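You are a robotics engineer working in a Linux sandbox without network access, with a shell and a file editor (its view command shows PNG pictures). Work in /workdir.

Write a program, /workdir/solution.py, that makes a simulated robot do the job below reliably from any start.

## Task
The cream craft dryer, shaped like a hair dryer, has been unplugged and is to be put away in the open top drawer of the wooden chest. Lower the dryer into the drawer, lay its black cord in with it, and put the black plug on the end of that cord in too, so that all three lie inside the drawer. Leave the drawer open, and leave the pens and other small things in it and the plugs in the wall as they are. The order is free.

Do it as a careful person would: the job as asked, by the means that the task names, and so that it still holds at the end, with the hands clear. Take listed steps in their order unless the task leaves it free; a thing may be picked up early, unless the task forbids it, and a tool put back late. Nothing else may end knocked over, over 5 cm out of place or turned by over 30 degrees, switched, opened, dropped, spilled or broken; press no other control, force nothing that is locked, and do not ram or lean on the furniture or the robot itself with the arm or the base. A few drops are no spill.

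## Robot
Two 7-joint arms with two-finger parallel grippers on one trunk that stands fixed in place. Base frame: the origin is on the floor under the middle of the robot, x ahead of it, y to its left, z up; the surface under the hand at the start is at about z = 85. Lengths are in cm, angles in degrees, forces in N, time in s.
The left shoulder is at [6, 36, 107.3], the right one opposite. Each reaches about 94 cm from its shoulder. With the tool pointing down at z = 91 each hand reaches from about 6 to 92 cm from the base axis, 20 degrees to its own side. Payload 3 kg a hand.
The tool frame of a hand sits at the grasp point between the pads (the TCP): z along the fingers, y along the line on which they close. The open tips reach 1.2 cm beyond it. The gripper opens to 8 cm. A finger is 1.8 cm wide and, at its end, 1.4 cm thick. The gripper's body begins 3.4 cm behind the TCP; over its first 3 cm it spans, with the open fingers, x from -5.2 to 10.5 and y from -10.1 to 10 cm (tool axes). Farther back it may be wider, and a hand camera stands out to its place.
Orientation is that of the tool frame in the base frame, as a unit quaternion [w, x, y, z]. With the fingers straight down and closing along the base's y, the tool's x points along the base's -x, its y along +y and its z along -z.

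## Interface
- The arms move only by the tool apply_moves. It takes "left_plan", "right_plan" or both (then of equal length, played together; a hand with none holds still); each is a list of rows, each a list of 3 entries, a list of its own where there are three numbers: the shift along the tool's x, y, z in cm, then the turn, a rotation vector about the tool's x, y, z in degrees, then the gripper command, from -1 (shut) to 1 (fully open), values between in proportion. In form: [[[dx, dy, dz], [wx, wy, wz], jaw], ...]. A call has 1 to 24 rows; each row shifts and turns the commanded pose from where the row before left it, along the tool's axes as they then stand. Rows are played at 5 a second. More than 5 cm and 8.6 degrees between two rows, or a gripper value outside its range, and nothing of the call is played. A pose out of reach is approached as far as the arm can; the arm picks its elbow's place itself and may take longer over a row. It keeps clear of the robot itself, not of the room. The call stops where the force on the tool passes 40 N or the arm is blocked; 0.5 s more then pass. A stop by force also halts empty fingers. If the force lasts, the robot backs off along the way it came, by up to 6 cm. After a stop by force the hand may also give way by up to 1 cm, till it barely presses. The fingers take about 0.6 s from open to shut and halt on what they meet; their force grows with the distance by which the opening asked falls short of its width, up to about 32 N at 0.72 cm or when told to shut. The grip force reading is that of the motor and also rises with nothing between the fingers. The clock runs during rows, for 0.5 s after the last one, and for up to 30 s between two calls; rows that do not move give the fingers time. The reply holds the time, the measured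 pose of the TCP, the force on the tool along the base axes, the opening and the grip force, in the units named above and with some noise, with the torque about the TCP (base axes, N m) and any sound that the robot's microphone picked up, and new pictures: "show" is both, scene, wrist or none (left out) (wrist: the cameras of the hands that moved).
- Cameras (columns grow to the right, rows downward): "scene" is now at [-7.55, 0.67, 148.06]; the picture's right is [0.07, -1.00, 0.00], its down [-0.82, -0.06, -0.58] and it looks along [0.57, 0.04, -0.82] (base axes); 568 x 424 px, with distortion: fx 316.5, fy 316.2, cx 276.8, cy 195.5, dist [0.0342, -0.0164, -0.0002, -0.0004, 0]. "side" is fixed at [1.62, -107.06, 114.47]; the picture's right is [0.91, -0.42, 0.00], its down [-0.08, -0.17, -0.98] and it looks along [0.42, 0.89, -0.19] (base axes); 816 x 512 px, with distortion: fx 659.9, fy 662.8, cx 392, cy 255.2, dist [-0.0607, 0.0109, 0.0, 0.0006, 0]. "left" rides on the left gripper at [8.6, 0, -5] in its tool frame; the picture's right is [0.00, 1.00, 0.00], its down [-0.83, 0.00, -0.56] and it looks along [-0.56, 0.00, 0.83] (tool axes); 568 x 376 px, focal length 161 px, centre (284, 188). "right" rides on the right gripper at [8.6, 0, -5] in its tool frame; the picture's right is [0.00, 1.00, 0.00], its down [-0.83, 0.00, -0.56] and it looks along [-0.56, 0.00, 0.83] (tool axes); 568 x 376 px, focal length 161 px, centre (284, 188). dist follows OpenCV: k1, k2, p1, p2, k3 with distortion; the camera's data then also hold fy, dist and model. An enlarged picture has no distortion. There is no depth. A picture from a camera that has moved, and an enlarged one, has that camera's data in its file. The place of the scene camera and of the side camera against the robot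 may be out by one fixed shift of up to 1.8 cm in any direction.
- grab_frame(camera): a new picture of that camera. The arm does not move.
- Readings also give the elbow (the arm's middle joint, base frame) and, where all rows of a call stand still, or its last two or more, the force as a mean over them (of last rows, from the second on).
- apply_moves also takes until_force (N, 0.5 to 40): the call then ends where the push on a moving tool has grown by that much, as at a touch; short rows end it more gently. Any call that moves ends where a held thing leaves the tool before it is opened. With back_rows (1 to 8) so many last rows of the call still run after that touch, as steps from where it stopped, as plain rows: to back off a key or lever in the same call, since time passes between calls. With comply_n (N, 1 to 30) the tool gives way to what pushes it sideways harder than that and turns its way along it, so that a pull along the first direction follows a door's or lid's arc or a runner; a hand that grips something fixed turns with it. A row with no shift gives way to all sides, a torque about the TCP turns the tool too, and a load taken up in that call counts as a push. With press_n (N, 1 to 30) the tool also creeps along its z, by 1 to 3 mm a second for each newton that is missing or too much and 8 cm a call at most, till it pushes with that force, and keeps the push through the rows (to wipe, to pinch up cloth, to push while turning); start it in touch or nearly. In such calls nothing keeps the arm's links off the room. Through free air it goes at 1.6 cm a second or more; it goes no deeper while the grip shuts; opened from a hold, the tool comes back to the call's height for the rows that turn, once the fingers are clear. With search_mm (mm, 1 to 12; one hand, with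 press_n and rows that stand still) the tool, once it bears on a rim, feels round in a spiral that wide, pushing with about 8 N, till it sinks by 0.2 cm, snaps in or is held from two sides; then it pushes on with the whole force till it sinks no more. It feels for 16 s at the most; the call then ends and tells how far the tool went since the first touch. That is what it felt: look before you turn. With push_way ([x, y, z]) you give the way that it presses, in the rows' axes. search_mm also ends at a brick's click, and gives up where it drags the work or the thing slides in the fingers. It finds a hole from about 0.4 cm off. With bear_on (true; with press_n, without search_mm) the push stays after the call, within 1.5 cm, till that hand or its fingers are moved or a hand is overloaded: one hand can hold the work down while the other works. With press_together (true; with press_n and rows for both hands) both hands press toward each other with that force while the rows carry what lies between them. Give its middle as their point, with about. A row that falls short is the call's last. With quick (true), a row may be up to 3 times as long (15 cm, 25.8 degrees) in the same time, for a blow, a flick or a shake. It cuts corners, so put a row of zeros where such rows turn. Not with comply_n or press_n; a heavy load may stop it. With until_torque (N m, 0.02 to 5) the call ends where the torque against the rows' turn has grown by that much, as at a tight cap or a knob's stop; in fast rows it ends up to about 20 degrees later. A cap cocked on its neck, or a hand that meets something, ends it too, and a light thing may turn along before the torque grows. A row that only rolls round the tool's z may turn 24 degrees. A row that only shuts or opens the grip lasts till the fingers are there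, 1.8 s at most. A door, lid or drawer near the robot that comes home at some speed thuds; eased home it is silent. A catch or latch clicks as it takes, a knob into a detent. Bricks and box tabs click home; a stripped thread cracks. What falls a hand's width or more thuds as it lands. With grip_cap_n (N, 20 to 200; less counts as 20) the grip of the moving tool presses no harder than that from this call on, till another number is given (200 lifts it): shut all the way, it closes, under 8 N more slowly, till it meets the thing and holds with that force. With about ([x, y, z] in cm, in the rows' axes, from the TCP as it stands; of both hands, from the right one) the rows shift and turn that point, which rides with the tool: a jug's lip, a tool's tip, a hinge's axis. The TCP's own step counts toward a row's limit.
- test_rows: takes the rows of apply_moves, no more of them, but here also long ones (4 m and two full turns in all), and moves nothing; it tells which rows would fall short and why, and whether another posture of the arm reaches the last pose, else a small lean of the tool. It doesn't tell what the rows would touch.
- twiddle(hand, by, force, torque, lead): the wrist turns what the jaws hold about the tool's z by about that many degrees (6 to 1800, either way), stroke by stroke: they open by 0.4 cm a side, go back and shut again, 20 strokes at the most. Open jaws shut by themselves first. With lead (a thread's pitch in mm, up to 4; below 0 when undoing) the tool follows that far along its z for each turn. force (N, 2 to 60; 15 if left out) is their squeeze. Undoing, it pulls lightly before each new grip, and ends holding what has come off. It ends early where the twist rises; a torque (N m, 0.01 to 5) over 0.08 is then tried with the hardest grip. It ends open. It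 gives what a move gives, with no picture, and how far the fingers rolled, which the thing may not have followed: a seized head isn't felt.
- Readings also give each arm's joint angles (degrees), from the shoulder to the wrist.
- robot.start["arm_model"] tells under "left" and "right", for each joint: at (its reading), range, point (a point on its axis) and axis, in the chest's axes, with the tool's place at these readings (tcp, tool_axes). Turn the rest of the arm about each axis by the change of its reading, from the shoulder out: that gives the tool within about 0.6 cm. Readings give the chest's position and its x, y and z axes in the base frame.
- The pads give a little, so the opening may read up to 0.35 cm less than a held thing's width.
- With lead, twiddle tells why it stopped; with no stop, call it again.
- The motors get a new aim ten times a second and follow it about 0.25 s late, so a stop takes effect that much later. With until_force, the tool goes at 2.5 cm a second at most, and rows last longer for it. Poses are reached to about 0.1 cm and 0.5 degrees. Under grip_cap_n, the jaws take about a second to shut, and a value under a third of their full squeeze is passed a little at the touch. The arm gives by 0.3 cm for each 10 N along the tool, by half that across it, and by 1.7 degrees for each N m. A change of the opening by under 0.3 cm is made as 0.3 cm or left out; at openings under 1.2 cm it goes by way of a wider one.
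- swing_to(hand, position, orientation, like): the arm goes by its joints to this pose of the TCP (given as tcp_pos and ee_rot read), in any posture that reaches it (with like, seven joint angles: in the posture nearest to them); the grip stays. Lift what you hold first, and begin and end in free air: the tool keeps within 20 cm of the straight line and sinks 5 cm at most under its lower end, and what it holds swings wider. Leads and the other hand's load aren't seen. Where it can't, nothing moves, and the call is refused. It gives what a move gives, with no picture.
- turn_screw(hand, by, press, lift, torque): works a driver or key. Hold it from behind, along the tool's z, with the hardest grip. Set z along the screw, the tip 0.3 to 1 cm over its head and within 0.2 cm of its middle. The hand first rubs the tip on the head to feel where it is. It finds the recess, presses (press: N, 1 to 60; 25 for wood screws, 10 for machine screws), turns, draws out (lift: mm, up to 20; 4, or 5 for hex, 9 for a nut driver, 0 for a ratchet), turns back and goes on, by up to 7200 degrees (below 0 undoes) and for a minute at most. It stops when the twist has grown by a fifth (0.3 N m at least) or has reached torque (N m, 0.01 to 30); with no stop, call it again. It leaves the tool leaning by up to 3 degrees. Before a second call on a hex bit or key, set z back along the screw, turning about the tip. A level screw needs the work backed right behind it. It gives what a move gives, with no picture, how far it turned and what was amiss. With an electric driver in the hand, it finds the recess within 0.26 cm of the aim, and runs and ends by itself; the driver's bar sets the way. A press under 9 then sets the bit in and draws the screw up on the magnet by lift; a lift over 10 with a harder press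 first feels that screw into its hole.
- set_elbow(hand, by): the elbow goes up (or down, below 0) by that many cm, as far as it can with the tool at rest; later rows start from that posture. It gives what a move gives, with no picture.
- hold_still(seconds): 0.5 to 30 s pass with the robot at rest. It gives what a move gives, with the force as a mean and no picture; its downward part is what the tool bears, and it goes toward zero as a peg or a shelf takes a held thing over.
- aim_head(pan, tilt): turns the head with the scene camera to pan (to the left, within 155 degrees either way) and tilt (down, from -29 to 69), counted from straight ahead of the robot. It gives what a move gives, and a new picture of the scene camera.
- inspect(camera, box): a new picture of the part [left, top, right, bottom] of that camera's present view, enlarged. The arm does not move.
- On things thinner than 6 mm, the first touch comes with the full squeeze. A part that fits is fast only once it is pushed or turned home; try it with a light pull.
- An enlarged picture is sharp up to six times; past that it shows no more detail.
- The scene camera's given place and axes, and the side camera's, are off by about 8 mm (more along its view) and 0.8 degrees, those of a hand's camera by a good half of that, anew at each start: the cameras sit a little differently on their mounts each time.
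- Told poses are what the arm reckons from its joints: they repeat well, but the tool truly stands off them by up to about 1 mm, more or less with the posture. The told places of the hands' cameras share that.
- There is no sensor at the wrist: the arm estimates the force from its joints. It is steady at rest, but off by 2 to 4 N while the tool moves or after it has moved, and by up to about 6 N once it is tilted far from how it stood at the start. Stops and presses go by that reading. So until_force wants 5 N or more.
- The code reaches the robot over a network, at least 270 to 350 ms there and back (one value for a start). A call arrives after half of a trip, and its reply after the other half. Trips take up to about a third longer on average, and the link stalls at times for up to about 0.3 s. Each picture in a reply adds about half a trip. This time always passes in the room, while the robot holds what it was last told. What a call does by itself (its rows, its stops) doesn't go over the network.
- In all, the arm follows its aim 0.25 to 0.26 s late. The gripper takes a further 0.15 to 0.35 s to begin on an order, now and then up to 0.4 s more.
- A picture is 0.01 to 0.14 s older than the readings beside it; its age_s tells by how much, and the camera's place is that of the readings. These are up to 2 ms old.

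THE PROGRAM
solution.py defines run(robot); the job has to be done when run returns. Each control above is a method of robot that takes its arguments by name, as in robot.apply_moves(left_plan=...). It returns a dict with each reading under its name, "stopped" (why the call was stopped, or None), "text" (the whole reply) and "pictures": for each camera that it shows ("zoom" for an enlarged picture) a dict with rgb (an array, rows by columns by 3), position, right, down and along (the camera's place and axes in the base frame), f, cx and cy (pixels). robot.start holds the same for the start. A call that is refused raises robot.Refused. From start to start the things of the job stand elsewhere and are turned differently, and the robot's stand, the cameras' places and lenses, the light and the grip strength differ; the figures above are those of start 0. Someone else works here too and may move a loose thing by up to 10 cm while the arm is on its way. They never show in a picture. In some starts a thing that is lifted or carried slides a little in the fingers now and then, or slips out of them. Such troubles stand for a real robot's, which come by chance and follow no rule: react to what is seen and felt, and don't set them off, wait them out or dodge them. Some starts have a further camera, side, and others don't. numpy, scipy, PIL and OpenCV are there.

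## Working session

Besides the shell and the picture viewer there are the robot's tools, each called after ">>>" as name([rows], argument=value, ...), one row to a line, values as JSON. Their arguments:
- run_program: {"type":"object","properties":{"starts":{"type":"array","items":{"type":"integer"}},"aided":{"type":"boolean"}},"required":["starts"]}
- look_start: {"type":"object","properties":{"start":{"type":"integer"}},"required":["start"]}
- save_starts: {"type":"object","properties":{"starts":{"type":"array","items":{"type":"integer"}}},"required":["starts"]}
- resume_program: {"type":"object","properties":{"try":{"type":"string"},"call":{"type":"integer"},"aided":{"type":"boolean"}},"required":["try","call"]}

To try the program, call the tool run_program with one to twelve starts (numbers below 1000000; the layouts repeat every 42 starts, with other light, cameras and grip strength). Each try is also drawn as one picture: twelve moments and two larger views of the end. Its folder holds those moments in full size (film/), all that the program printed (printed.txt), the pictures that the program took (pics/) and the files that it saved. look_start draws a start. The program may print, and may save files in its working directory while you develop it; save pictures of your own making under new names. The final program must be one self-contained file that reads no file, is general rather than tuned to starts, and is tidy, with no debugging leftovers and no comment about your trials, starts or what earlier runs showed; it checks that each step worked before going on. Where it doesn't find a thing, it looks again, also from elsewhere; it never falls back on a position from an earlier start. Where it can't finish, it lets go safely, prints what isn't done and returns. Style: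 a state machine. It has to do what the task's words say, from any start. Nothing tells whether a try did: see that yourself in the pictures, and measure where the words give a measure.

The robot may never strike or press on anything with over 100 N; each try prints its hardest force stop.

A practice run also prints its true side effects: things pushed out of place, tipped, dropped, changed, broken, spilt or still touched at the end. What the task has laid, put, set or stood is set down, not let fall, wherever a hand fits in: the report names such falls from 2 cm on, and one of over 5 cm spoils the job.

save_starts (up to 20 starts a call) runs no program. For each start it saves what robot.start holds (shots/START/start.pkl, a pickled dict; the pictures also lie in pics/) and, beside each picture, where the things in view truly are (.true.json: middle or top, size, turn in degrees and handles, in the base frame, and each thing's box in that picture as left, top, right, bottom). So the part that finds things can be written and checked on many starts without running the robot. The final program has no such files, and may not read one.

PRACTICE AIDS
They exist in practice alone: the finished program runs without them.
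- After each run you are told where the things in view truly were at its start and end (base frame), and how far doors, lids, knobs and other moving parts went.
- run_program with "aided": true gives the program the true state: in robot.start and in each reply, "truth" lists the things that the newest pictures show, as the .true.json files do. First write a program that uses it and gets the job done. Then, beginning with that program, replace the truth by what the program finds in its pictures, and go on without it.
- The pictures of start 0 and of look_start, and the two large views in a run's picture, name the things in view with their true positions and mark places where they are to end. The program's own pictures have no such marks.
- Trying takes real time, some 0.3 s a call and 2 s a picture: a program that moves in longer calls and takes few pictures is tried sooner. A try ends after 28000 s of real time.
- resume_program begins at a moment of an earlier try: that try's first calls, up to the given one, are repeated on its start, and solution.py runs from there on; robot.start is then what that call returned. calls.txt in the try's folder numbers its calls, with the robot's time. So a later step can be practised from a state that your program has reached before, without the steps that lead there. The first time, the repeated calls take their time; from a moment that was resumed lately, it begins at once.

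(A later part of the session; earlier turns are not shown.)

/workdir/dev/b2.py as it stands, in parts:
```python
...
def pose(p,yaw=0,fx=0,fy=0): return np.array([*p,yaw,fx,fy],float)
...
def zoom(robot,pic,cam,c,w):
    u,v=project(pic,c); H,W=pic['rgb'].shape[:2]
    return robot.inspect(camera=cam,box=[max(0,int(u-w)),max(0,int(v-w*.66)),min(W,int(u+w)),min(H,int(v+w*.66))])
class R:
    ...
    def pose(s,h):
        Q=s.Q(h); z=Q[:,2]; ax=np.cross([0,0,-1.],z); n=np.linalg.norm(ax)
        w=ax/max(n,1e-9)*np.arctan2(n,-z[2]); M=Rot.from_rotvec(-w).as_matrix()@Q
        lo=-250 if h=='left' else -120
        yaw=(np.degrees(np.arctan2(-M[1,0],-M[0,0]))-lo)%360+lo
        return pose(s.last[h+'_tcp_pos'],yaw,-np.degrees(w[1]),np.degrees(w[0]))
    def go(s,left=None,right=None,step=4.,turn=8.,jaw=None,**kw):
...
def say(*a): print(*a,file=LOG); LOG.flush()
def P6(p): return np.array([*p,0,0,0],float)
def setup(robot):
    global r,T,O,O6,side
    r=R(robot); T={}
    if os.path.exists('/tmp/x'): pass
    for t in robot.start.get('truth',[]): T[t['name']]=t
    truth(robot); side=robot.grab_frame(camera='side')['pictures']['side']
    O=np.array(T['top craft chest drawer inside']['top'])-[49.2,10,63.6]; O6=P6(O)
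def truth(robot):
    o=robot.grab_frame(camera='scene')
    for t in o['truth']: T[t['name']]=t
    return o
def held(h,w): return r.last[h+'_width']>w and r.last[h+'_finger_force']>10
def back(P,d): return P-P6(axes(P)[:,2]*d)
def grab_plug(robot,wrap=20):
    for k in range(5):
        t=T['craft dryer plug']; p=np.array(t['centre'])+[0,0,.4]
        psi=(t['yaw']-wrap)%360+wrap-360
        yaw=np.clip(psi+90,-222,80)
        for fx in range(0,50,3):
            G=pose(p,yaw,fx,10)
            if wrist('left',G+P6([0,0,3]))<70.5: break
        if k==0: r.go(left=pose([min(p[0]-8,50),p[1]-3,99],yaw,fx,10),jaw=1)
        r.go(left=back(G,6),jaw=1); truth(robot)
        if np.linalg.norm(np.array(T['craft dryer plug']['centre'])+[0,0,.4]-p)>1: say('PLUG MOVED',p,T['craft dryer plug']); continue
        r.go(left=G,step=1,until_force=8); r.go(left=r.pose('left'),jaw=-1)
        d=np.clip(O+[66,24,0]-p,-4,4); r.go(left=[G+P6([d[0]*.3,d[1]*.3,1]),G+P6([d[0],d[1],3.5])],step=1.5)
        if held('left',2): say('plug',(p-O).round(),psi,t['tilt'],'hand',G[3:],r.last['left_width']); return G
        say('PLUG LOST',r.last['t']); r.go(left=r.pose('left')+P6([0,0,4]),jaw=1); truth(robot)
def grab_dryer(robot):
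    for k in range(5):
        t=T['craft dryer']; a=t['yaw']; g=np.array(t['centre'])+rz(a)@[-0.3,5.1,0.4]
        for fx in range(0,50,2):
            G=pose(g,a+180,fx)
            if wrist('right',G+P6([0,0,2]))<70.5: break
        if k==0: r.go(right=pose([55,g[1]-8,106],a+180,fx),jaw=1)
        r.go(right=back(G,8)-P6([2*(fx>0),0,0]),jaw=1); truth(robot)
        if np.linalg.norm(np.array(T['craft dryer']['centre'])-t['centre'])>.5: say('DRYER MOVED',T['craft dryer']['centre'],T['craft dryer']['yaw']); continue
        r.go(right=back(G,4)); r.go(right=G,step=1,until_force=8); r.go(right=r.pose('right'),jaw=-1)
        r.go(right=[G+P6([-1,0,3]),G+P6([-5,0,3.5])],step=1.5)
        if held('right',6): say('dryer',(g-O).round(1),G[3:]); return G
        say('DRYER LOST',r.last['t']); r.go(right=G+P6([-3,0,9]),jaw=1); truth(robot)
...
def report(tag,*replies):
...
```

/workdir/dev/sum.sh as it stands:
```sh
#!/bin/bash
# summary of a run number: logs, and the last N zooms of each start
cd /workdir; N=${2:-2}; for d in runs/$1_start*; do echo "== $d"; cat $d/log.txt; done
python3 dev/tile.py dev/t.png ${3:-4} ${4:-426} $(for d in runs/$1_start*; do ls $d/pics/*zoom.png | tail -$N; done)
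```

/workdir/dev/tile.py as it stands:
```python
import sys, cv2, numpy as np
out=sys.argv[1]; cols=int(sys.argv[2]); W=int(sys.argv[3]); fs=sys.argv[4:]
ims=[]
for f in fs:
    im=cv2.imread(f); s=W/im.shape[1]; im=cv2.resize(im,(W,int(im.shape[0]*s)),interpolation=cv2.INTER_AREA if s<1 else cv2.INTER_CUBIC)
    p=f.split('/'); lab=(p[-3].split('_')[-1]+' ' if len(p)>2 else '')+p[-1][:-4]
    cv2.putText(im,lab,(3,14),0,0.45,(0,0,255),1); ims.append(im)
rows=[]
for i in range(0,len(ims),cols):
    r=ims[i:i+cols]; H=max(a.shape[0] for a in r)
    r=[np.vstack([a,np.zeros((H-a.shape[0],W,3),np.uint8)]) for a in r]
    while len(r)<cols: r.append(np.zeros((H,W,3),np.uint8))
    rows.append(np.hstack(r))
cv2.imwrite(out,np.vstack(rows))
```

View /workdir/dev/t.png

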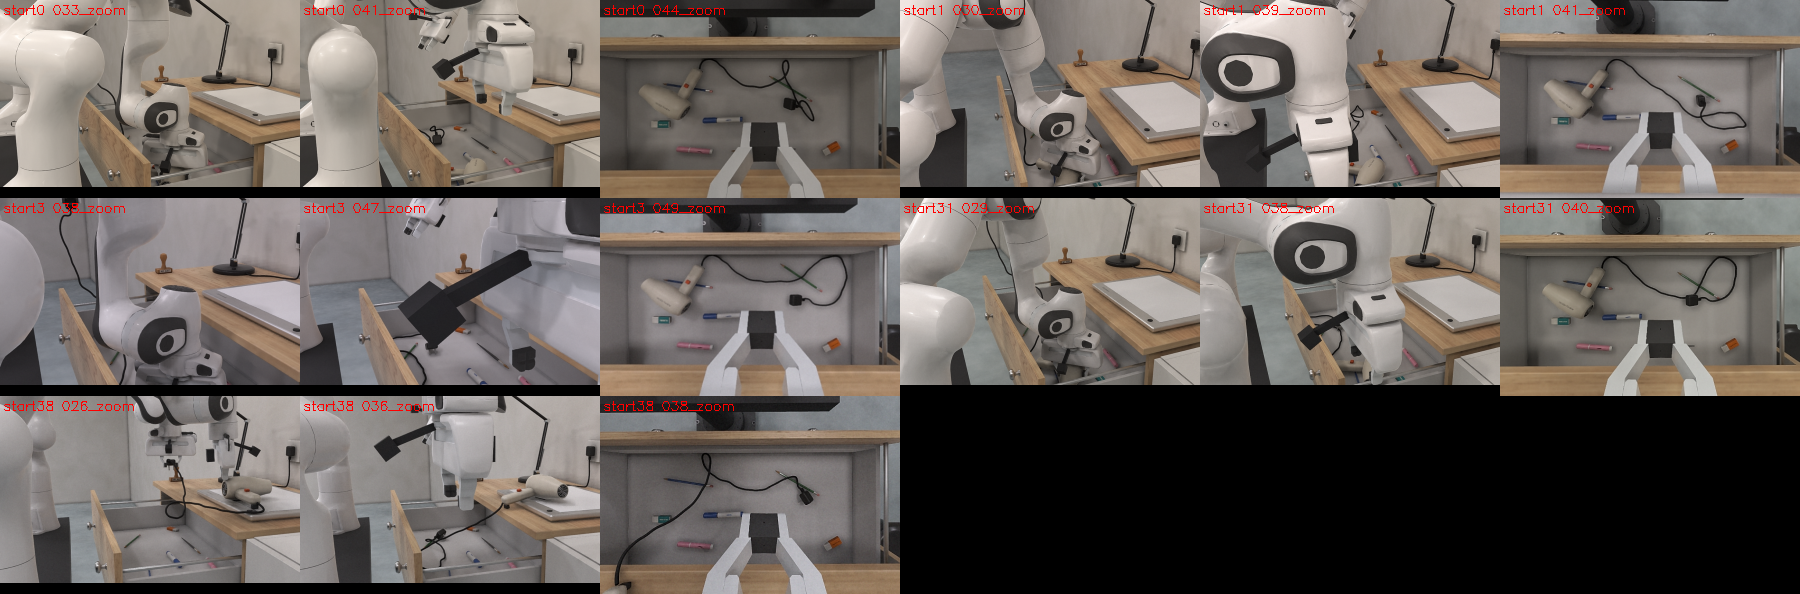

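```bash
cd /workdir; cat runs/014_start3/calls.txt | tr '\n' ';'; cat > dev/d1.py <<'E'
def run(robot):
    setup(robot)
    o=robot.grab_frame(camera='left'); robot.inspect(camera='left',box=[204,160,364,320])
    o2=robot.grab_frame(camera='right'); robot.inspect(camera='right',box=[134,100,434,376])
    for z in (o,o2):
        for t in z['truth']:
            if t['name'] in('craft dryer','craft dryer plug'): print(t['name'],t['centre'],t['yaw'],t['tilt'])
    print(r.pose('left').round(1),r.pose('right').round(1),[r.last[k] for k in('left_width','left_finger_force','right_width','right_finger_force')])
E
cat dev/b2.py dev/d1.py > solution.py
```

```text
1 0.2 s grab_frame;2 0.7 s grab_frame;3 3.0 s apply_moves;4 6.6 s apply_moves;5 8.0 s apply_moves;6 8.3 s grab_frame;7 11.7 s apply_moves;8 13.2 s apply_moves;9 15.2 s apply_moves;10 20.8 s apply_moves;11 21.9 s apply_moves;12 27.3 s apply_moves;13 30.2 s apply_moves;14 30.5 s grab_frame;15 32.6 s apply_moves;16 35.0 s apply_moves;17 36.9 s apply_moves;18 39.2 s apply_moves;19 40.9 s apply_moves;20 41.2 s grab_frame;21 42.4 s apply_moves;22 42.6 s grab_frame;23 44.0 s apply_moves;24 46.4 s apply_moves;25 48.3 s apply_moves;26 50.3 s apply_moves;27 55.5 s apply_moves;28 58.0 s apply_moves;29 60.7 s apply_moves;30 61.0 s inspect;31 66.8 s apply_moves;32 68.9 s apply_moves;33 70.6 s apply_moves;34 72.7 s apply_moves;35 77.7 s apply_moves;36 78.0 s inspect;37 80.2 s apply_moves;38 80.6 s inspect;39 84.3 s apply_moves;40 84.6 s grab_frame;
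```

>>> resume_program(try="014_start3", call=31, aided=true)

```text
start 3: the program ran to its end; ended at 70 s after 6 calls; force stops 0; side effects: dryer is still touched; dryer plug is still touched; picture: runs/015_start3/film.png
truly, at the start (base frame, cm): craft dryer middle [77.5, -10.1, 90.9], turned 0.0 degrees; top craft chest drawer inside top [49.2, 15.0, 63.6], turned -90.0 degrees; craft dryer cord middle [58.2, 4.8, 84.9]; craft dryer plug middle [58.6, 25.4, 87.0], turned 161.0 degrees; light box power button middle [63.8, -19.5, 87.2], slid to -0.0 (shut 0.0, open 0.2); dryer switch middle [73.8, -12.8, 91.5], slid to 0.0 (shut 0.0, open 1.4); rubber stamp middle [65.0, 55.0, 88.9], turned 0.0 degrees; light box middle [77.8, -3.0, 86.1], turned -90.0 degrees; desk lamp middle [80.9, 45.0, 107.8], turned -90.0 degrees; desk lamp switch middle [88.1, 40.3, 87.2], slid to -0.0 (shut 0.0, open 0.2); eraser middle [51.9, -12.1, 64.1], turned -91.0 degrees; highlighter middle [61.1, -0.3, 64.4], turned -95.0 degrees; light box cord middle [100.0, -14.0, 87.8]; light box plug middle [103.8, -19.0, 100.0], turned -90.0 degrees; eraser middle [60.8, 47.0, 64.1], turned -61.0 degrees; pencil middle [40.5, 36.2, 63.9], turned -121.0 degrees
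truly, at the end (base frame, cm): craft dryer middle [38.8, -4.9, 67.3], turned -130.0 degrees; top craft chest drawer inside top [49.2, 15.0, 63.6], turned -90.0 degrees; craft dryer cord middle [37.6, 33.4, 66.4]; craft dryer plug middle [43.6, 41.9, 77.4], turned -164.0 degrees; pencil middle [39.4, -2.8, 63.9], turned -99.0 degrees; dryer switch middle [39.2, -0.3, 67.9], slid to 0.0 (shut 0.0, open 1.4); eraser middle [51.9, -12.1, 64.1], turned -91.0 degrees; pencil middle [40.5, 36.2, 63.9], turned -121.0 degrees; marker pen middle [50.4, 9.4, 64.5], turned -88.0 degrees; highlighter middle [61.1, -0.3, 64.4], turned -95.0 degrees; top craft chest drawer middle [42.5, 15.0, 68.1], slid to 30.0 (shut 0.0, open 39.3); eraser middle [60.8, 47.0, 64.1], turned -61.0 degrees; rubber stamp middle [65.0, 55.0, 88.9], turned 0.0 degrees; light box power button middle [63.8, -19.5, 87.2], slid to -0.0 (shut 0.0, open 0.2); art brush middle [61.3, 23.5, 64.0], turned -89.0 degrees; light box middle [77.8, -3.0, 86.1], turned -90.0 degrees
truly, parts that move: light box power button slides from 0 (shut) to 2 (open) mm: -0 at the start, -0 to -0 on the way, -0 at the end; dryer switch slides from 0 (shut) to 14 (open) mm: 0 at the start, 0 to 0 on the way, 0 at the end; desk lamp switch slides from 0 (shut) to 2 (open) mm: -0 at the start, -0 to -0 on the way, -0 at the end; desk fan vanes turns from 0 (shut) to 180 (open) degrees: 0 at the start, 0 to 0 on the way, 0 at the end; desk fan speed dial turns from 0 (shut) to 120 (open) degrees: 0 at the start, 0 to 0 on the way, 0 at the end; top craft chest drawer slides from 0 (shut) to 393 (open) mm: 300 at the start, 300 to 300 on the way, 300 at the end
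craft dryer [38.8, -4.9, 67.3] -130.0 0
craft dryer plug [43.6, 41.9, 77.4] -164.0 41
craft dryer [38.8, -4.9, 67.3] -130.0 0
craft dryer plug [43.6, 41.9, 77.4] -164.0 41
[ 43.4  42.6  79.3 -73.7  -0.3   0. ] [43.  -8.  67.6 49.7  0.1  0. ] [3.56, 35.1, 7.18, 34.6]
```

```bash
cd /workdir; python3 - <<'E'
s=open('dev/b2.py').read()
s=s.replace("p=np.array(t['centre'])+[0,0,.4]","p=np.array(t['centre'])+[0,0,-.2]").replace("np.array(T['craft dryer plug']['centre'])+[0,0,.4]-p","np.array(T['craft dryer plug']['centre'])+[0,0,-.2]-p")
s=s.replace("""r.go(right=[G+P6([-1,0,3]),G+P6([-5,0,3.5])],step=1.5)
""","""r.go(right=[G+P6([-1,0,3]),G+P6([-4,0,3.5])],step=1.)
        if held('right',6): r.go(right=pose(O+[70,-10,95],50),step=1.5)
""")
open('dev/b2.py','w').write(s)
E
cat > dev/h1.py <<'E'
def run(robot):
    setup(robot)
    def L(x,y,z,a=-90,fx=0): return pose([x,y,z],a,fx)+O6
    r.go(right=pose([45,-35,108]))
    G=grab_plug(robot,60)
    r.go(left=[L(64,24,91,G[3]),L(64,24,91,-20)],step=2.5)
    D=grab_dryer(robot); robot.aim_head(pan=6,tilt=42)
    r.go(right=[L(55,-12,100,50),L(50,-12,112,50)],left=[L(52,35,100,-20),L(45,55,112,-20)],step=2.5)
    for a in (80,-20,-120,-220):
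        r.go(left=L(42,26,112,a),step=3); robot.hold_still(seconds=2)
        o=truth(robot); zoom(robot,o['pictures']['scene'],'scene',O+[42,10,95],150)
        c=T['craft dryer cord']; say(a,(np.array(c['centre'])-O).round(1),T['craft dryer plug']['yaw'])
E
cat dev/b2.py dev/h1.py > solution.py
```

```text
(no output)
```

>>> run_program(starts=[21,3,1,0,38,2], aided=true)

```text
start 21: the program ran to its end; ended at 76 s after 36 calls; force stops 0; side effects: dryer is still touched; dryer plug is still touched; picture: runs/016_start21/film.png
truly, at the start (base frame, cm): craft dryer middle [77.5, -15.1, 90.9], turned 0.0 degrees; top craft chest drawer inside top [49.2, 10.0, 63.6], turned -90.0 degrees; craft dryer cord middle [60.5, -7.2, 87.1]; craft dryer plug middle [74.8, 24.0, 87.1], turned -26.0 degrees; light box power button middle [63.8, -24.5, 87.2], slid to -0.0 (shut 0.0, open 0.2); dryer switch middle [73.8, -17.8, 91.5], slid to 0.0 (shut 0.0, open 1.4); light box middle [77.8, -8.0, 86.1], turned -90.0 degrees; rubber stamp middle [65.0, 50.0, 88.9], turned 0.0 degrees; desk lamp middle [80.9, 40.0, 107.8], turned -90.0 degrees; desk fan vanes middle [81.1, -59.0, 111.5], turned to 0.0 degrees (shut 0.0, open 180.0); desk fan speed dial middle [78.3, -59.0, 89.7], turned to 0.0 degrees (shut 0.0, open 120.0)
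truly, at the end (base frame, cm): craft dryer middle [46.0, -8.7, 111.7], turned -131.0 degrees; top craft chest drawer inside top [49.2, 10.0, 63.6], turned -90.0 degrees; craft dryer cord middle [48.2, 13.2, 99.7]; craft dryer plug middle [41.9, 26.0, 112.3], turned 51.0 degrees; dryer switch middle [46.3, -4.2, 112.3], slid to 0.0 (shut 0.0, open 1.4); light box power button middle [63.8, -24.5, 87.2], slid to -0.0 (shut 0.0, open 0.2); light box middle [77.8, -8.0, 86.1], turned -90.0 degrees; rubber stamp middle [65.0, 50.0, 88.9], turned 0.0 degrees
truly, parts that move: light box power button slides from 0 (shut) to 2 (open) mm: -0 at the start, -0 to -0 on the way, -0 at the end; dryer switch slides from 0 (shut) to 14 (open) mm: 0 at the start, 0 to 0 on the way, 0 at the end; desk fan vanes turns from 0 (shut) to 180 (open) degrees: 0 at the start, 0 to 0 on the way, 0 at the end; desk fan speed dial turns from 0 (shut) to 120 (open) degrees: 0 at the start, 0 to 0 on the way, 0 at the end; top craft chest drawer slides from 0 (shut) to 393 (open) mm: 300 at the start, 300 to 300 on the way, 300 at the end; desk lamp switch slides from 0 (shut) to 2 (open) mm: -0 at the start, -0 to -0 on the way, -0 at the end

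start 3: the program ran to its end; ended at 75 s after 36 calls; force stops 0; side effects: dryer is still touched; dryer plug is still touched; picture: runs/016_start3/film.png
truly, at the start (base frame, cm): craft dryer middle [77.5, -10.1, 90.9], turned 0.0 degrees; top craft chest drawer inside top [49.2, 15.0, 63.6], turned -90.0 degrees; craft dryer cord middle [58.2, 4.8, 84.9]; craft dryer plug middle [58.6, 25.4, 87.0], turned 161.0 degrees; light box power button middle [63.8, -19.5, 87.2], slid to -0.0 (shut 0.0, open 0.2); dryer switch middle [73.8, -12.8, 91.5], slid to 0.0 (shut 0.0, open 1.4); rubber stamp middle [65.0, 55.0, 88.9], turned 0.0 degrees; light box middle [77.8, -3.0, 86.1], turned -90.0 degrees; desk lamp middle [80.9, 45.0, 107.8], turned -90.0 degrees; desk lamp switch middle [88.1, 40.3, 87.2], slid to -0.0 (shut 0.0, open 0.2); eraser middle [51.9, -12.1, 64.1], turned -91.0 degrees; highlighter middle [61.1, -0.3, 64.4], turned -95.0 degrees; light box cord middle [100.0, -14.0, 87.8]; light box plug middle [103.8, -19.0, 100.0], turned -90.0 degrees; eraser middle [60.8, 47.0, 64.1], turned -61.0 degrees; pencil middle [40.5, 36.2, 63.9], turned -121.0 degrees
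truly, at the end (base frame, cm): craft dryer middle [45.8, -3.9, 111.4], turned -130.0 degrees; top craft chest drawer inside top [49.2, 15.0, 63.6], turned -90.0 degrees; craft dryer cord middle [43.0, 25.7, 97.8]; craft dryer plug middle [41.9, 31.0, 112.2], turned 52.0 degrees; dryer switch middle [46.2, 0.7, 111.7], slid to -0.0 (shut 0.0, open 1.4); light box power button middle [63.8, -19.5, 87.2], slid to -0.0 (shut 0.0, open 0.2); light box middle [77.8, -3.0, 86.1], turned -90.0 degrees; rubber stamp middle [65.0, 55.0, 88.9], turned 0.0 degrees
truly, parts that move: light box power button slides from 0 (shut) to 2 (open) mm: -0 at the start, -0 to -0 on the way, -0 at the end; dryer switch slides from 0 (shut) to 14 (open) mm: 0 at the start, 0 to 0 on the way, -0 at the end; desk lamp switch slides from 0 (shut) to 2 (open) mm: -0 at the start, -0 to -0 on the way, -0 at the end; desk fan vanes turns from 0 (shut) to 180 (open) degrees: 0 at the start, 0 to 0 on the way, 0 at the end; desk fan speed dial turns from 0 (shut) to 120 (open) degrees: 0 at the start, 0 to 0 on the way, 0 at the end; top craft chest drawer slides from 0 (shut) to 393 (open) mm: 300 at the start, 300 to 300 on the way, 300 at the end

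start 1: the program ran to its end; ended at 76 s after 36 calls; force stops 0; side effects: dryer is still touched; dryer plug is still touched; picture: runs/016_start1/film.png
truly, at the start (base frame, cm): craft dryer middle [82.5, -5.1, 90.9], turned 0.0 degrees; top craft chest drawer inside top [54.2, 20.0, 63.6], turned -90.0 degrees; craft dryer cord middle [65.6, 4.4, 87.3]; craft dryer plug middle [77.6, 32.4, 86.9], turned 21.0 degrees; light box power button middle [68.8, -14.5, 87.2], slid to -0.0 (shut 0.0, open 0.2); dryer switch middle [78.8, -7.8, 91.5], slid to 0.0 (shut 0.0, open 1.4); light box middle [82.8, 2.0, 86.1], turned -90.0 degrees; desk fan vanes middle [86.1, -49.0, 111.5], turned to 0.0 degrees (shut 0.0, open 180.0); desk fan speed dial middle [83.3, -49.0, 89.7], turned to 0.0 degrees (shut 0.0, open 120.0); desk fan middle [90.3, -49.0, 104.9], turned -90.0 degrees; light box plug middle [108.8, -14.0, 100.0], turned -90.0 degrees; rubber stamp middle [70.0, 60.0, 88.9], turned 0.0 degrees; eraser middle [56.9, -7.1, 64.1], turned -91.0 degrees; light box cord middle [105.0, -9.0, 87.8]
truly, at the end (base frame, cm): craft dryer middle [51.0, 1.4, 110.9], turned -131.0 degrees; top craft chest drawer inside top [54.2, 20.0, 63.6], turned -90.0 degrees; craft dryer cord middle [51.3, 22.0, 97.7]; craft dryer plug middle [48.3, 34.9, 112.6], turned 58.0 degrees; dryer switch middle [51.2, 5.7, 112.5], slid to -0.0 (shut 0.0, open 1.4); light box power button middle [68.8, -14.5, 87.2], slid to -0.0 (shut 0.0, open 0.2); light box middle [82.8, 2.0, 86.1], turned -90.0 degrees; rubber stamp middle [70.0, 60.0, 88.9], turned 0.0 degrees
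truly, parts that move: light box power button slides from 0 (shut) to 2 (open) mm: -0 at the start, -0 to -0 on the way, -0 at the end; dryer switch slides from 0 (shut) to 14 (open) mm: 0 at the start, 0 to 0 on the way, -0 at the end; desk fan vanes turns from 0 (shut) to 180 (open) degrees: 0 at the start, 0 to 0 on the way, 0 at the end; desk fan speed dial turns from 0 (shut) to 120 (open) degrees: 0 at the start, 0 to 0 on the way, 0 at the end; top craft chest drawer slides from 0 (shut) to 393 (open) mm: 300 at the start, 300 to 300 on the way, 300 at the end; desk lamp switch slides from 0 (shut) to 2 (open) mm: -0 at the start, -0 to -0 on the way, -0 at the end

start 0: the program ran to its end; ended at 77 s after 38 calls; force stops 0; side effects: dryer is still touched; dryer plug is still touched; picture: runs/016_start0/film.png
truly, at the start (base frame, cm): craft dryer middle [77.5, -15.1, 90.9], turned 0.0 degrees; top craft chest drawer inside top [49.2, 10.0, 63.6], turned -90.0 degrees; craft dryer cord middle [58.2, -11.3, 84.8]; craft dryer plug middle [56.4, 14.1, 87.1], turned 18.0 degrees; light box power button middle [63.8, -24.5, 87.2], slid to -0.0 (shut 0.0, open 0.2); dryer switch middle [73.8, -17.8, 91.5], slid to 0.0 (shut 0.0, open 1.4); light box middle [77.8, -8.0, 86.1], turned -90.0 degrees; rubber stamp middle [65.0, 50.0, 88.9], turned 0.0 degrees; desk lamp middle [80.9, 40.0, 107.8], turned -90.0 degrees; desk lamp switch middle [88.1, 35.3, 87.2], slid to -0.0 (shut 0.0, open 0.2); eraser middle [51.9, -17.1, 64.1], turned -91.0 degrees; desk fan vanes middle [81.1, -59.0, 111.5], turned to 0.0 degrees (shut 0.0, open 180.0); desk fan speed dial middle [78.3, -59.0, 89.7], turned to 0.0 degrees (shut 0.0, open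 120.0); desk fan middle [85.3, -59.0, 104.9], turned -90.0 degrees; highlighter middle [61.1, -5.3, 64.4], turned -95.0 degrees
truly, at the end (base frame, cm): craft dryer middle [46.1, -8.6, 111.6], turned -131.0 degrees; top craft chest drawer inside top [49.2, 10.0, 63.6], turned -90.0 degrees; craft dryer cord middle [47.8, 13.9, 101.5]; craft dryer plug middle [41.2, 26.5, 112.2], turned 58.0 degrees; dryer switch middle [46.5, -4.0, 112.2], slid to 0.0 (shut 0.0, open 1.4); light box power button middle [63.8, -24.5, 87.2], slid to -0.0 (shut 0.0, open 0.2); light box middle [77.8, -8.0, 86.1], turned -90.0 degrees; rubber stamp middle [65.0, 50.0, 88.9], turned 0.0 degrees
truly, parts that move: light box power button slides from 0 (shut) to 2 (open) mm: -0 at the start, -0 to -0 on the way, -0 at the end; dryer switch slides from 0 (shut) to 14 (open) mm: 0 at the start, 0 to 0 on the way, 0 at the end; desk lamp switch slides from 0 (shut) to 2 (open) mm: -0 at the start, -0 to -0 on the way, -0 at the end; desk fan vanes turns from 0 (shut) to 180 (open) degrees: 0 at the start, 0 to 0 on the way, 0 at the end; desk fan speed dial turns from 0 (shut) to 120 (open) degrees: 0 at the start, 0 to 0 on the way, 0 at the end; top craft chest drawer slides from 0 (shut) to 393 (open) mm: 300 at the start, 300 to 300 on the way, 300 at the end

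start 38: the program ran to its end; ended at 78 s after 36 calls; force stops 0; side effects: dryer is still touched; dryer plug is still touched; picture: runs/016_start38/film.png
truly, at the start (base frame, cm): craft dryer middle [77.5, -5.1, 90.9], turned 0.0 degrees; top craft chest drawer inside top [49.2, 20.0, 63.6], turned -90.0 degrees; craft dryer cord middle [68.6, 2.9, 88.9]; craft dryer plug middle [83.6, 30.3, 87.1], turned -20.0 degrees; rubber stamp middle [65.0, 60.0, 88.9], turned 0.0 degrees; desk fan vanes middle [81.1, -49.0, 111.5], turned to 0.0 degrees (shut 0.0, open 180.0); desk lamp middle [80.9, 50.0, 107.8], turned -90.0 degrees; desk fan speed dial middle [78.3, -49.0, 89.7], turned to 0.0 degrees (shut 0.0, open 120.0); paint palette middle [72.8, -81.0, 85.2], turned -85.0 degrees; desk fan middle [85.3, -49.0, 104.9], turned -90.0 degrees
truly, at the end (base frame, cm): craft dryer middle [46.0, 1.2, 111.6], turned -131.0 degrees; top craft chest drawer inside top [49.2, 20.0, 63.6], turned -90.0 degrees; craft dryer cord middle [47.9, 21.8, 97.8]; craft dryer plug middle [41.8, 36.1, 111.4], turned 51.0 degrees; dryer switch middle [46.4, 5.7, 112.5], slid to 0.0 (shut 0.0, open 1.4); light box power button middle [63.8, -14.5, 87.2], slid to -0.0 (shut 0.0, open 0.2); light box middle [77.8, 2.0, 86.1], turned -90.0 degrees; rubber stamp middle [65.0, 60.0, 88.9], turned 0.0 degrees
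truly, parts that move: desk fan vanes turns from 0 (shut) to 180 (open) degrees: 0 at the start, 0 to 0 on the way, 0 at the end; desk fan speed dial turns from 0 (shut) to 120 (open) degrees: 0 at the start, 0 to 0 on the way, 0 at the end; light box power button slides from 0 (shut) to 2 (open) mm: -0 at the start, -0 to -0 on the way, -0 at the end; dryer switch slides from 0 (shut) to 14 (open) mm: 0 at the start, 0 to 0 on the way, 0 at the end; top craft chest drawer slides from 0 (shut) to 393 (open) mm: 300 at the start, 300 to 300 on the way, 300 at the end

start 2: the program ran to its end; ended at 82 s after 36 calls; force stops 0; side effects: dryer is still touched; dryer plug is still touched; picture: runs/016_start2/film.png
truly, at the start (base frame, cm): craft dryer middle [82.5, -15.1, 90.9], turned 0.0 degrees; top craft chest drawer inside top [54.2, 10.0, 63.6], turned -90.0 degrees; craft dryer cord middle [73.1, 2.5, 87.1]; craft dryer plug middle [78.8, 23.9, 86.9], turned 99.0 degrees; light box power button middle [68.8, -24.5, 87.2], slid to -0.0 (shut 0.0, open 0.2); dryer switch middle [78.8, -17.8, 91.5], slid to 0.0 (shut 0.0, open 1.4); rubber stamp middle [70.0, 50.0, 88.9], turned 0.0 degrees; desk lamp middle [85.9, 40.0, 107.8], turned -90.0 degrees; light box middle [82.8, -8.0, 86.1], turned -90.0 degrees; desk lamp switch middle [93.1, 35.3, 87.2], slid to -0.0 (shut 0.0, open 0.2); art brush middle [66.3, 18.5, 64.0], turned -89.0 degrees; eraser middle [56.9, -17.1, 64.1], turned -91.0 degrees; eraser middle [65.8, 42.0, 64.1], turned -61.0 degrees; top craft chest drawer middle [47.5, 10.0, 68.1], slid to 30.0 (shut 0.0, open 39.3); highlighter middle [66.1, -5.3, 64.4], turned -95.0 degrees
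truly, at the end (base frame, cm): craft dryer middle [51.0, -8.9, 111.7], turned -129.0 degrees; top craft chest drawer inside top [54.2, 10.0, 63.6], turned -90.0 degrees; craft dryer cord middle [49.8, 21.3, 100.6]; craft dryer plug middle [47.0, 26.0, 111.5], turned 51.0 degrees; dryer switch middle [51.2, -4.5, 112.7], slid to 0.0 (shut 0.0, open 1.4); light box power button middle [68.8, -24.5, 87.2], slid to -0.0 (shut 0.0, open 0.2); light box middle [82.8, -8.0, 86.1], turned -90.0 degrees; rubber stamp middle [70.0, 50.0, 88.9], turned 0.0 degrees
truly, parts that move: light box power button slides from 0 (shut) to 2 (open) mm: -0 at the start, -0 to -0 on the way, -0 at the end; dryer switch slides from 0 (shut) to 14 (open) mm: 0 at the start, 0 to 0 on the way, 0 at the end; desk lamp switch slides from 0 (shut) to 2 (open) mm: -0 at the start, -0 to -0 on the way, -0 at the end; top craft chest drawer slides from 0 (shut) to 393 (open) mm: 300 at the start, 300 to 300 on the way, 300 at the end
```

```bash
cd /workdir; bash dev/sum.sh 016 4 4 380
```

```text
== runs/016_start0
plug [56. 14. 87.] 18.0 3 hand [80.  0. 10.] 3.76
DRYER MOVED [75.7, -14.9, 90.9] -20.0
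dryer [ 77.2 -10.   91.3] [160.   0.   0.]
80 [41.6 15.2 98.6] -3.0
-20 [37.3 16.6 99.2] -102.0
-120 [42.8 17.7 99.9] 158.0
-220 [ 47.8  13.9 101.5] 58.0
== runs/016_start1
plug [73. 22. 87.] 21.0 29 hand [80.  0. 10.] 3.18
dryer [ 77.2 -10.   91.3] [180.  18.   0.]
80 [37.4 13.2 95.2] 6.0
-20 [33.  20.2 96.6] -94.0
-120 [42.7 22.6 97.2] 166.0
-220 [46.3 12.  97.7] 58.0
== runs/016_start2
plug [74. 24. 87.] -261.0 29 hand [-171.    0.   10.] 3.8
dryer [ 77.2 -10.   91.3] [180.   6.   0.]
80 [ 51.6  10.3 100.4] -10.0
-20 [ 46.6  11.9 101. ] -110.0
-120 [ 44.4  16.9 100.3] 150.0
-220 [ 44.8  21.3 100.6] 51.0
== runs/016_start21
plug [75. 24. 87.] -26.0 1 hand [64.  0. 10.] 3.57
dryer [ 77.2 -10.   91.3] [180.   0.   0.]
80 [38.2 12.6 96.8] -10.0
-20 [32.  19.7 98.1] -109.0
-120 [41.9 23.1 98.7] 151.0
-220 [48.2 13.2 99.7] 51.0
== runs/016_start3
plug [59. 20. 87.] -199.0 20 hand [-109.    0.   10.] 3.56
dryer [ 77.2 -10.   91.3] [180.   0.   0.]
80 [48.1 14.4 97.3] -10.0
-20 [44.1 14.8 97.2] -109.0
-120 [41.6 19.6 96.3] 151.0
-220 [43.  20.7 97.8] 52.0
== runs/016_start38
plug [84. 20. 87.] -20.0 2 hand [70.  0. 10.] 3.54
dryer [ 77.2 -10.   91.3] [180.   4.   0.]
80 [40.2 12.  96.5] -10.0
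-20 [34.  15.3 97.4] -109.0
-120 [42.  19.4 98.1] 151.0
-220 [47.9 11.8 97.8] 51.0
```

View /workdir/dev/t.png

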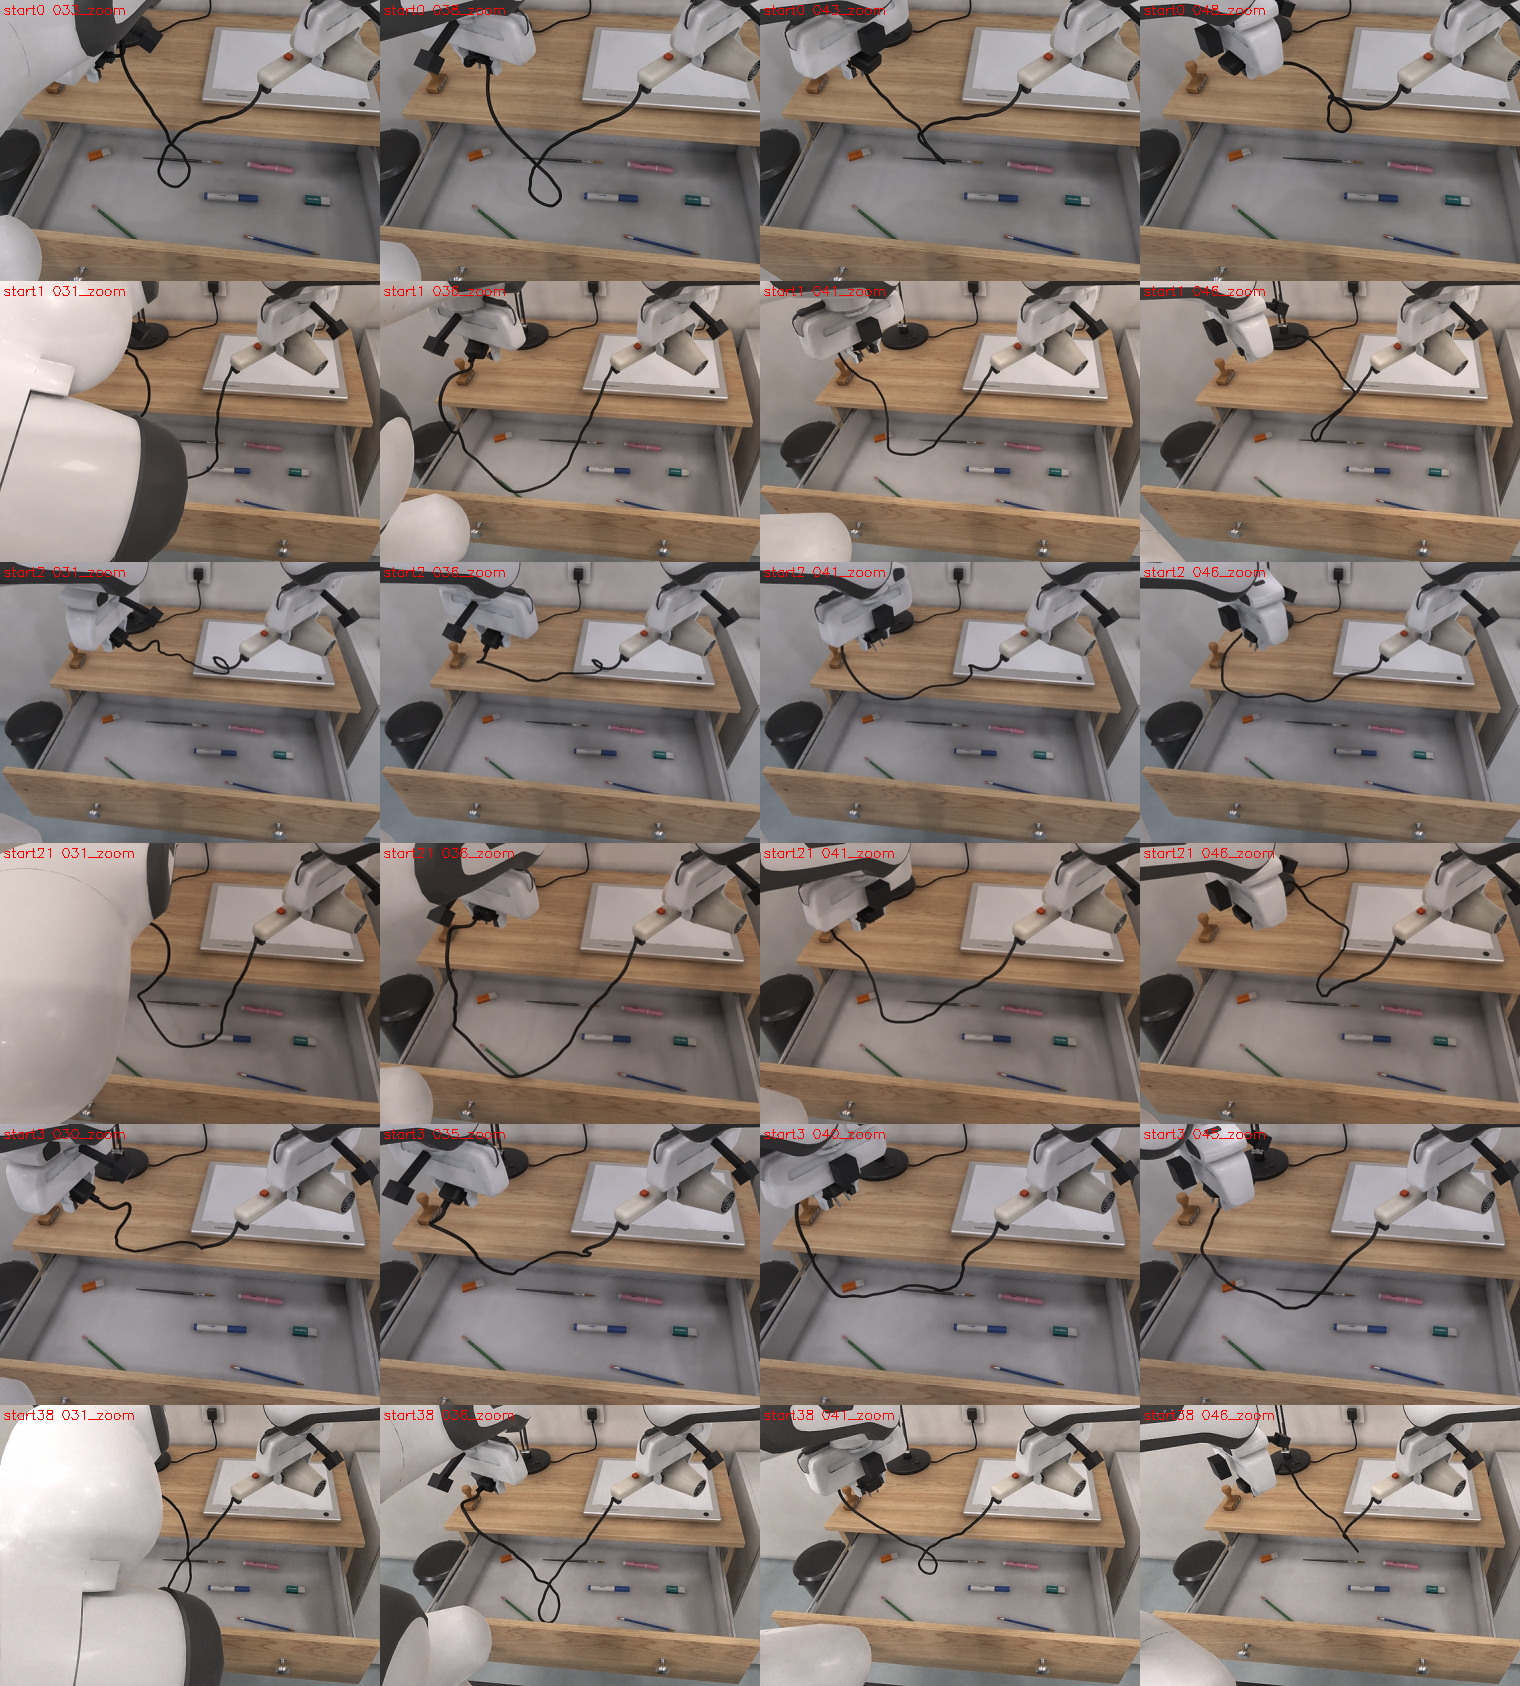

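```bash
cd /workdir; python3 - <<'E'
s=open('dev/b2.py').read()
s=s.replace("yaw=np.clip(psi+90,-222,80)","yaw=(psi+90+wrap2)%180-wrap2").replace("def grab_plug(robot,wrap=20):","def grab_plug(robot,wrap=20,wrap2=20):")
s=s.replace("yaw=(psi+90+wrap2)%180-wrap2","yaw=(psi+90+160)%180-160")
s=s.replace("for fx in range(0,50,2):\n            G=pose(g,a+180,fx)","for fx in range(14,50,2):\n            G=pose(g,a,fx)").replace("106],a+180,fx)","106],a,fx)")
s=s.replace("        if held('right',6): r.go(right=pose(O+[70,-10,95],50),step=1.5)\n","        if held('right',6): r.go(right=pose(O+[68,-10,95],0,fx),step=1.)\n")
open('dev/b2.py','w').write(s)
E
cat > dev/n1.py <<'E'
def run(robot):
    setup(robot)
    def snap(): zoom(robot,side,'side',O+[45,10,82],220)
    def L(x,y,z,a=-90,fx=0): return pose([x,y,z],a,fx)+O6
    r.go(right=pose([45,-35,108]))
    G=grab_plug(robot); a=G[3]
    r.go(left=L(64,26,91,a),step=2.5)
    D=grab_dryer(robot); f=D[4]
    r.go(right=[L(55,-9,95,0,f),L(45,-8,93,0,f),L(45,-8,78,0,f)],left=[L(54,38,94,a),L(43,41,94,a),L(42,38,80,a)],step=2.5); snap()
    r.go(right=[L(49.2,-7.5,75,0,f),L(49.2,-7.5,70,0,f)],left=[L(41,38,75,a),L(39.7,37.5,69,a)],step=1.5)
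    r.go(right=L(49.2,-7.5,66.9,0,f),step=.5,until_force=6)
    r.go(left=L(39.7,37.5,64.8,a),step=.5,until_force=6); say('put',(r.pose('left')-O6).round(1),(r.pose('right')-O6).round(1))
    r.go(left=r.pose('left'),right=r.pose('right'),jaw=1); r.go(left=[r.pose('left')+P6([0,0,8]),r.pose('left')+P6([0,0,25]),L(38,18,105,0,-34)],right=[r.pose('right')+P6([-2,0,8]),r.pose('right')+P6([-5,0,30]),pose([30,-50,100])]); snap()
    o=r.go(left=r.pose('left'),jaw=-1,show='wrist'); zoom(robot,o['pictures']['left'],'left',O+[44,11,64],170)
    r.go(left=L(30,55,105)); report('end',o,truth(robot))
E
cat dev/b2.py dev/n1.py > solution.py
```

```text
(no output)
```

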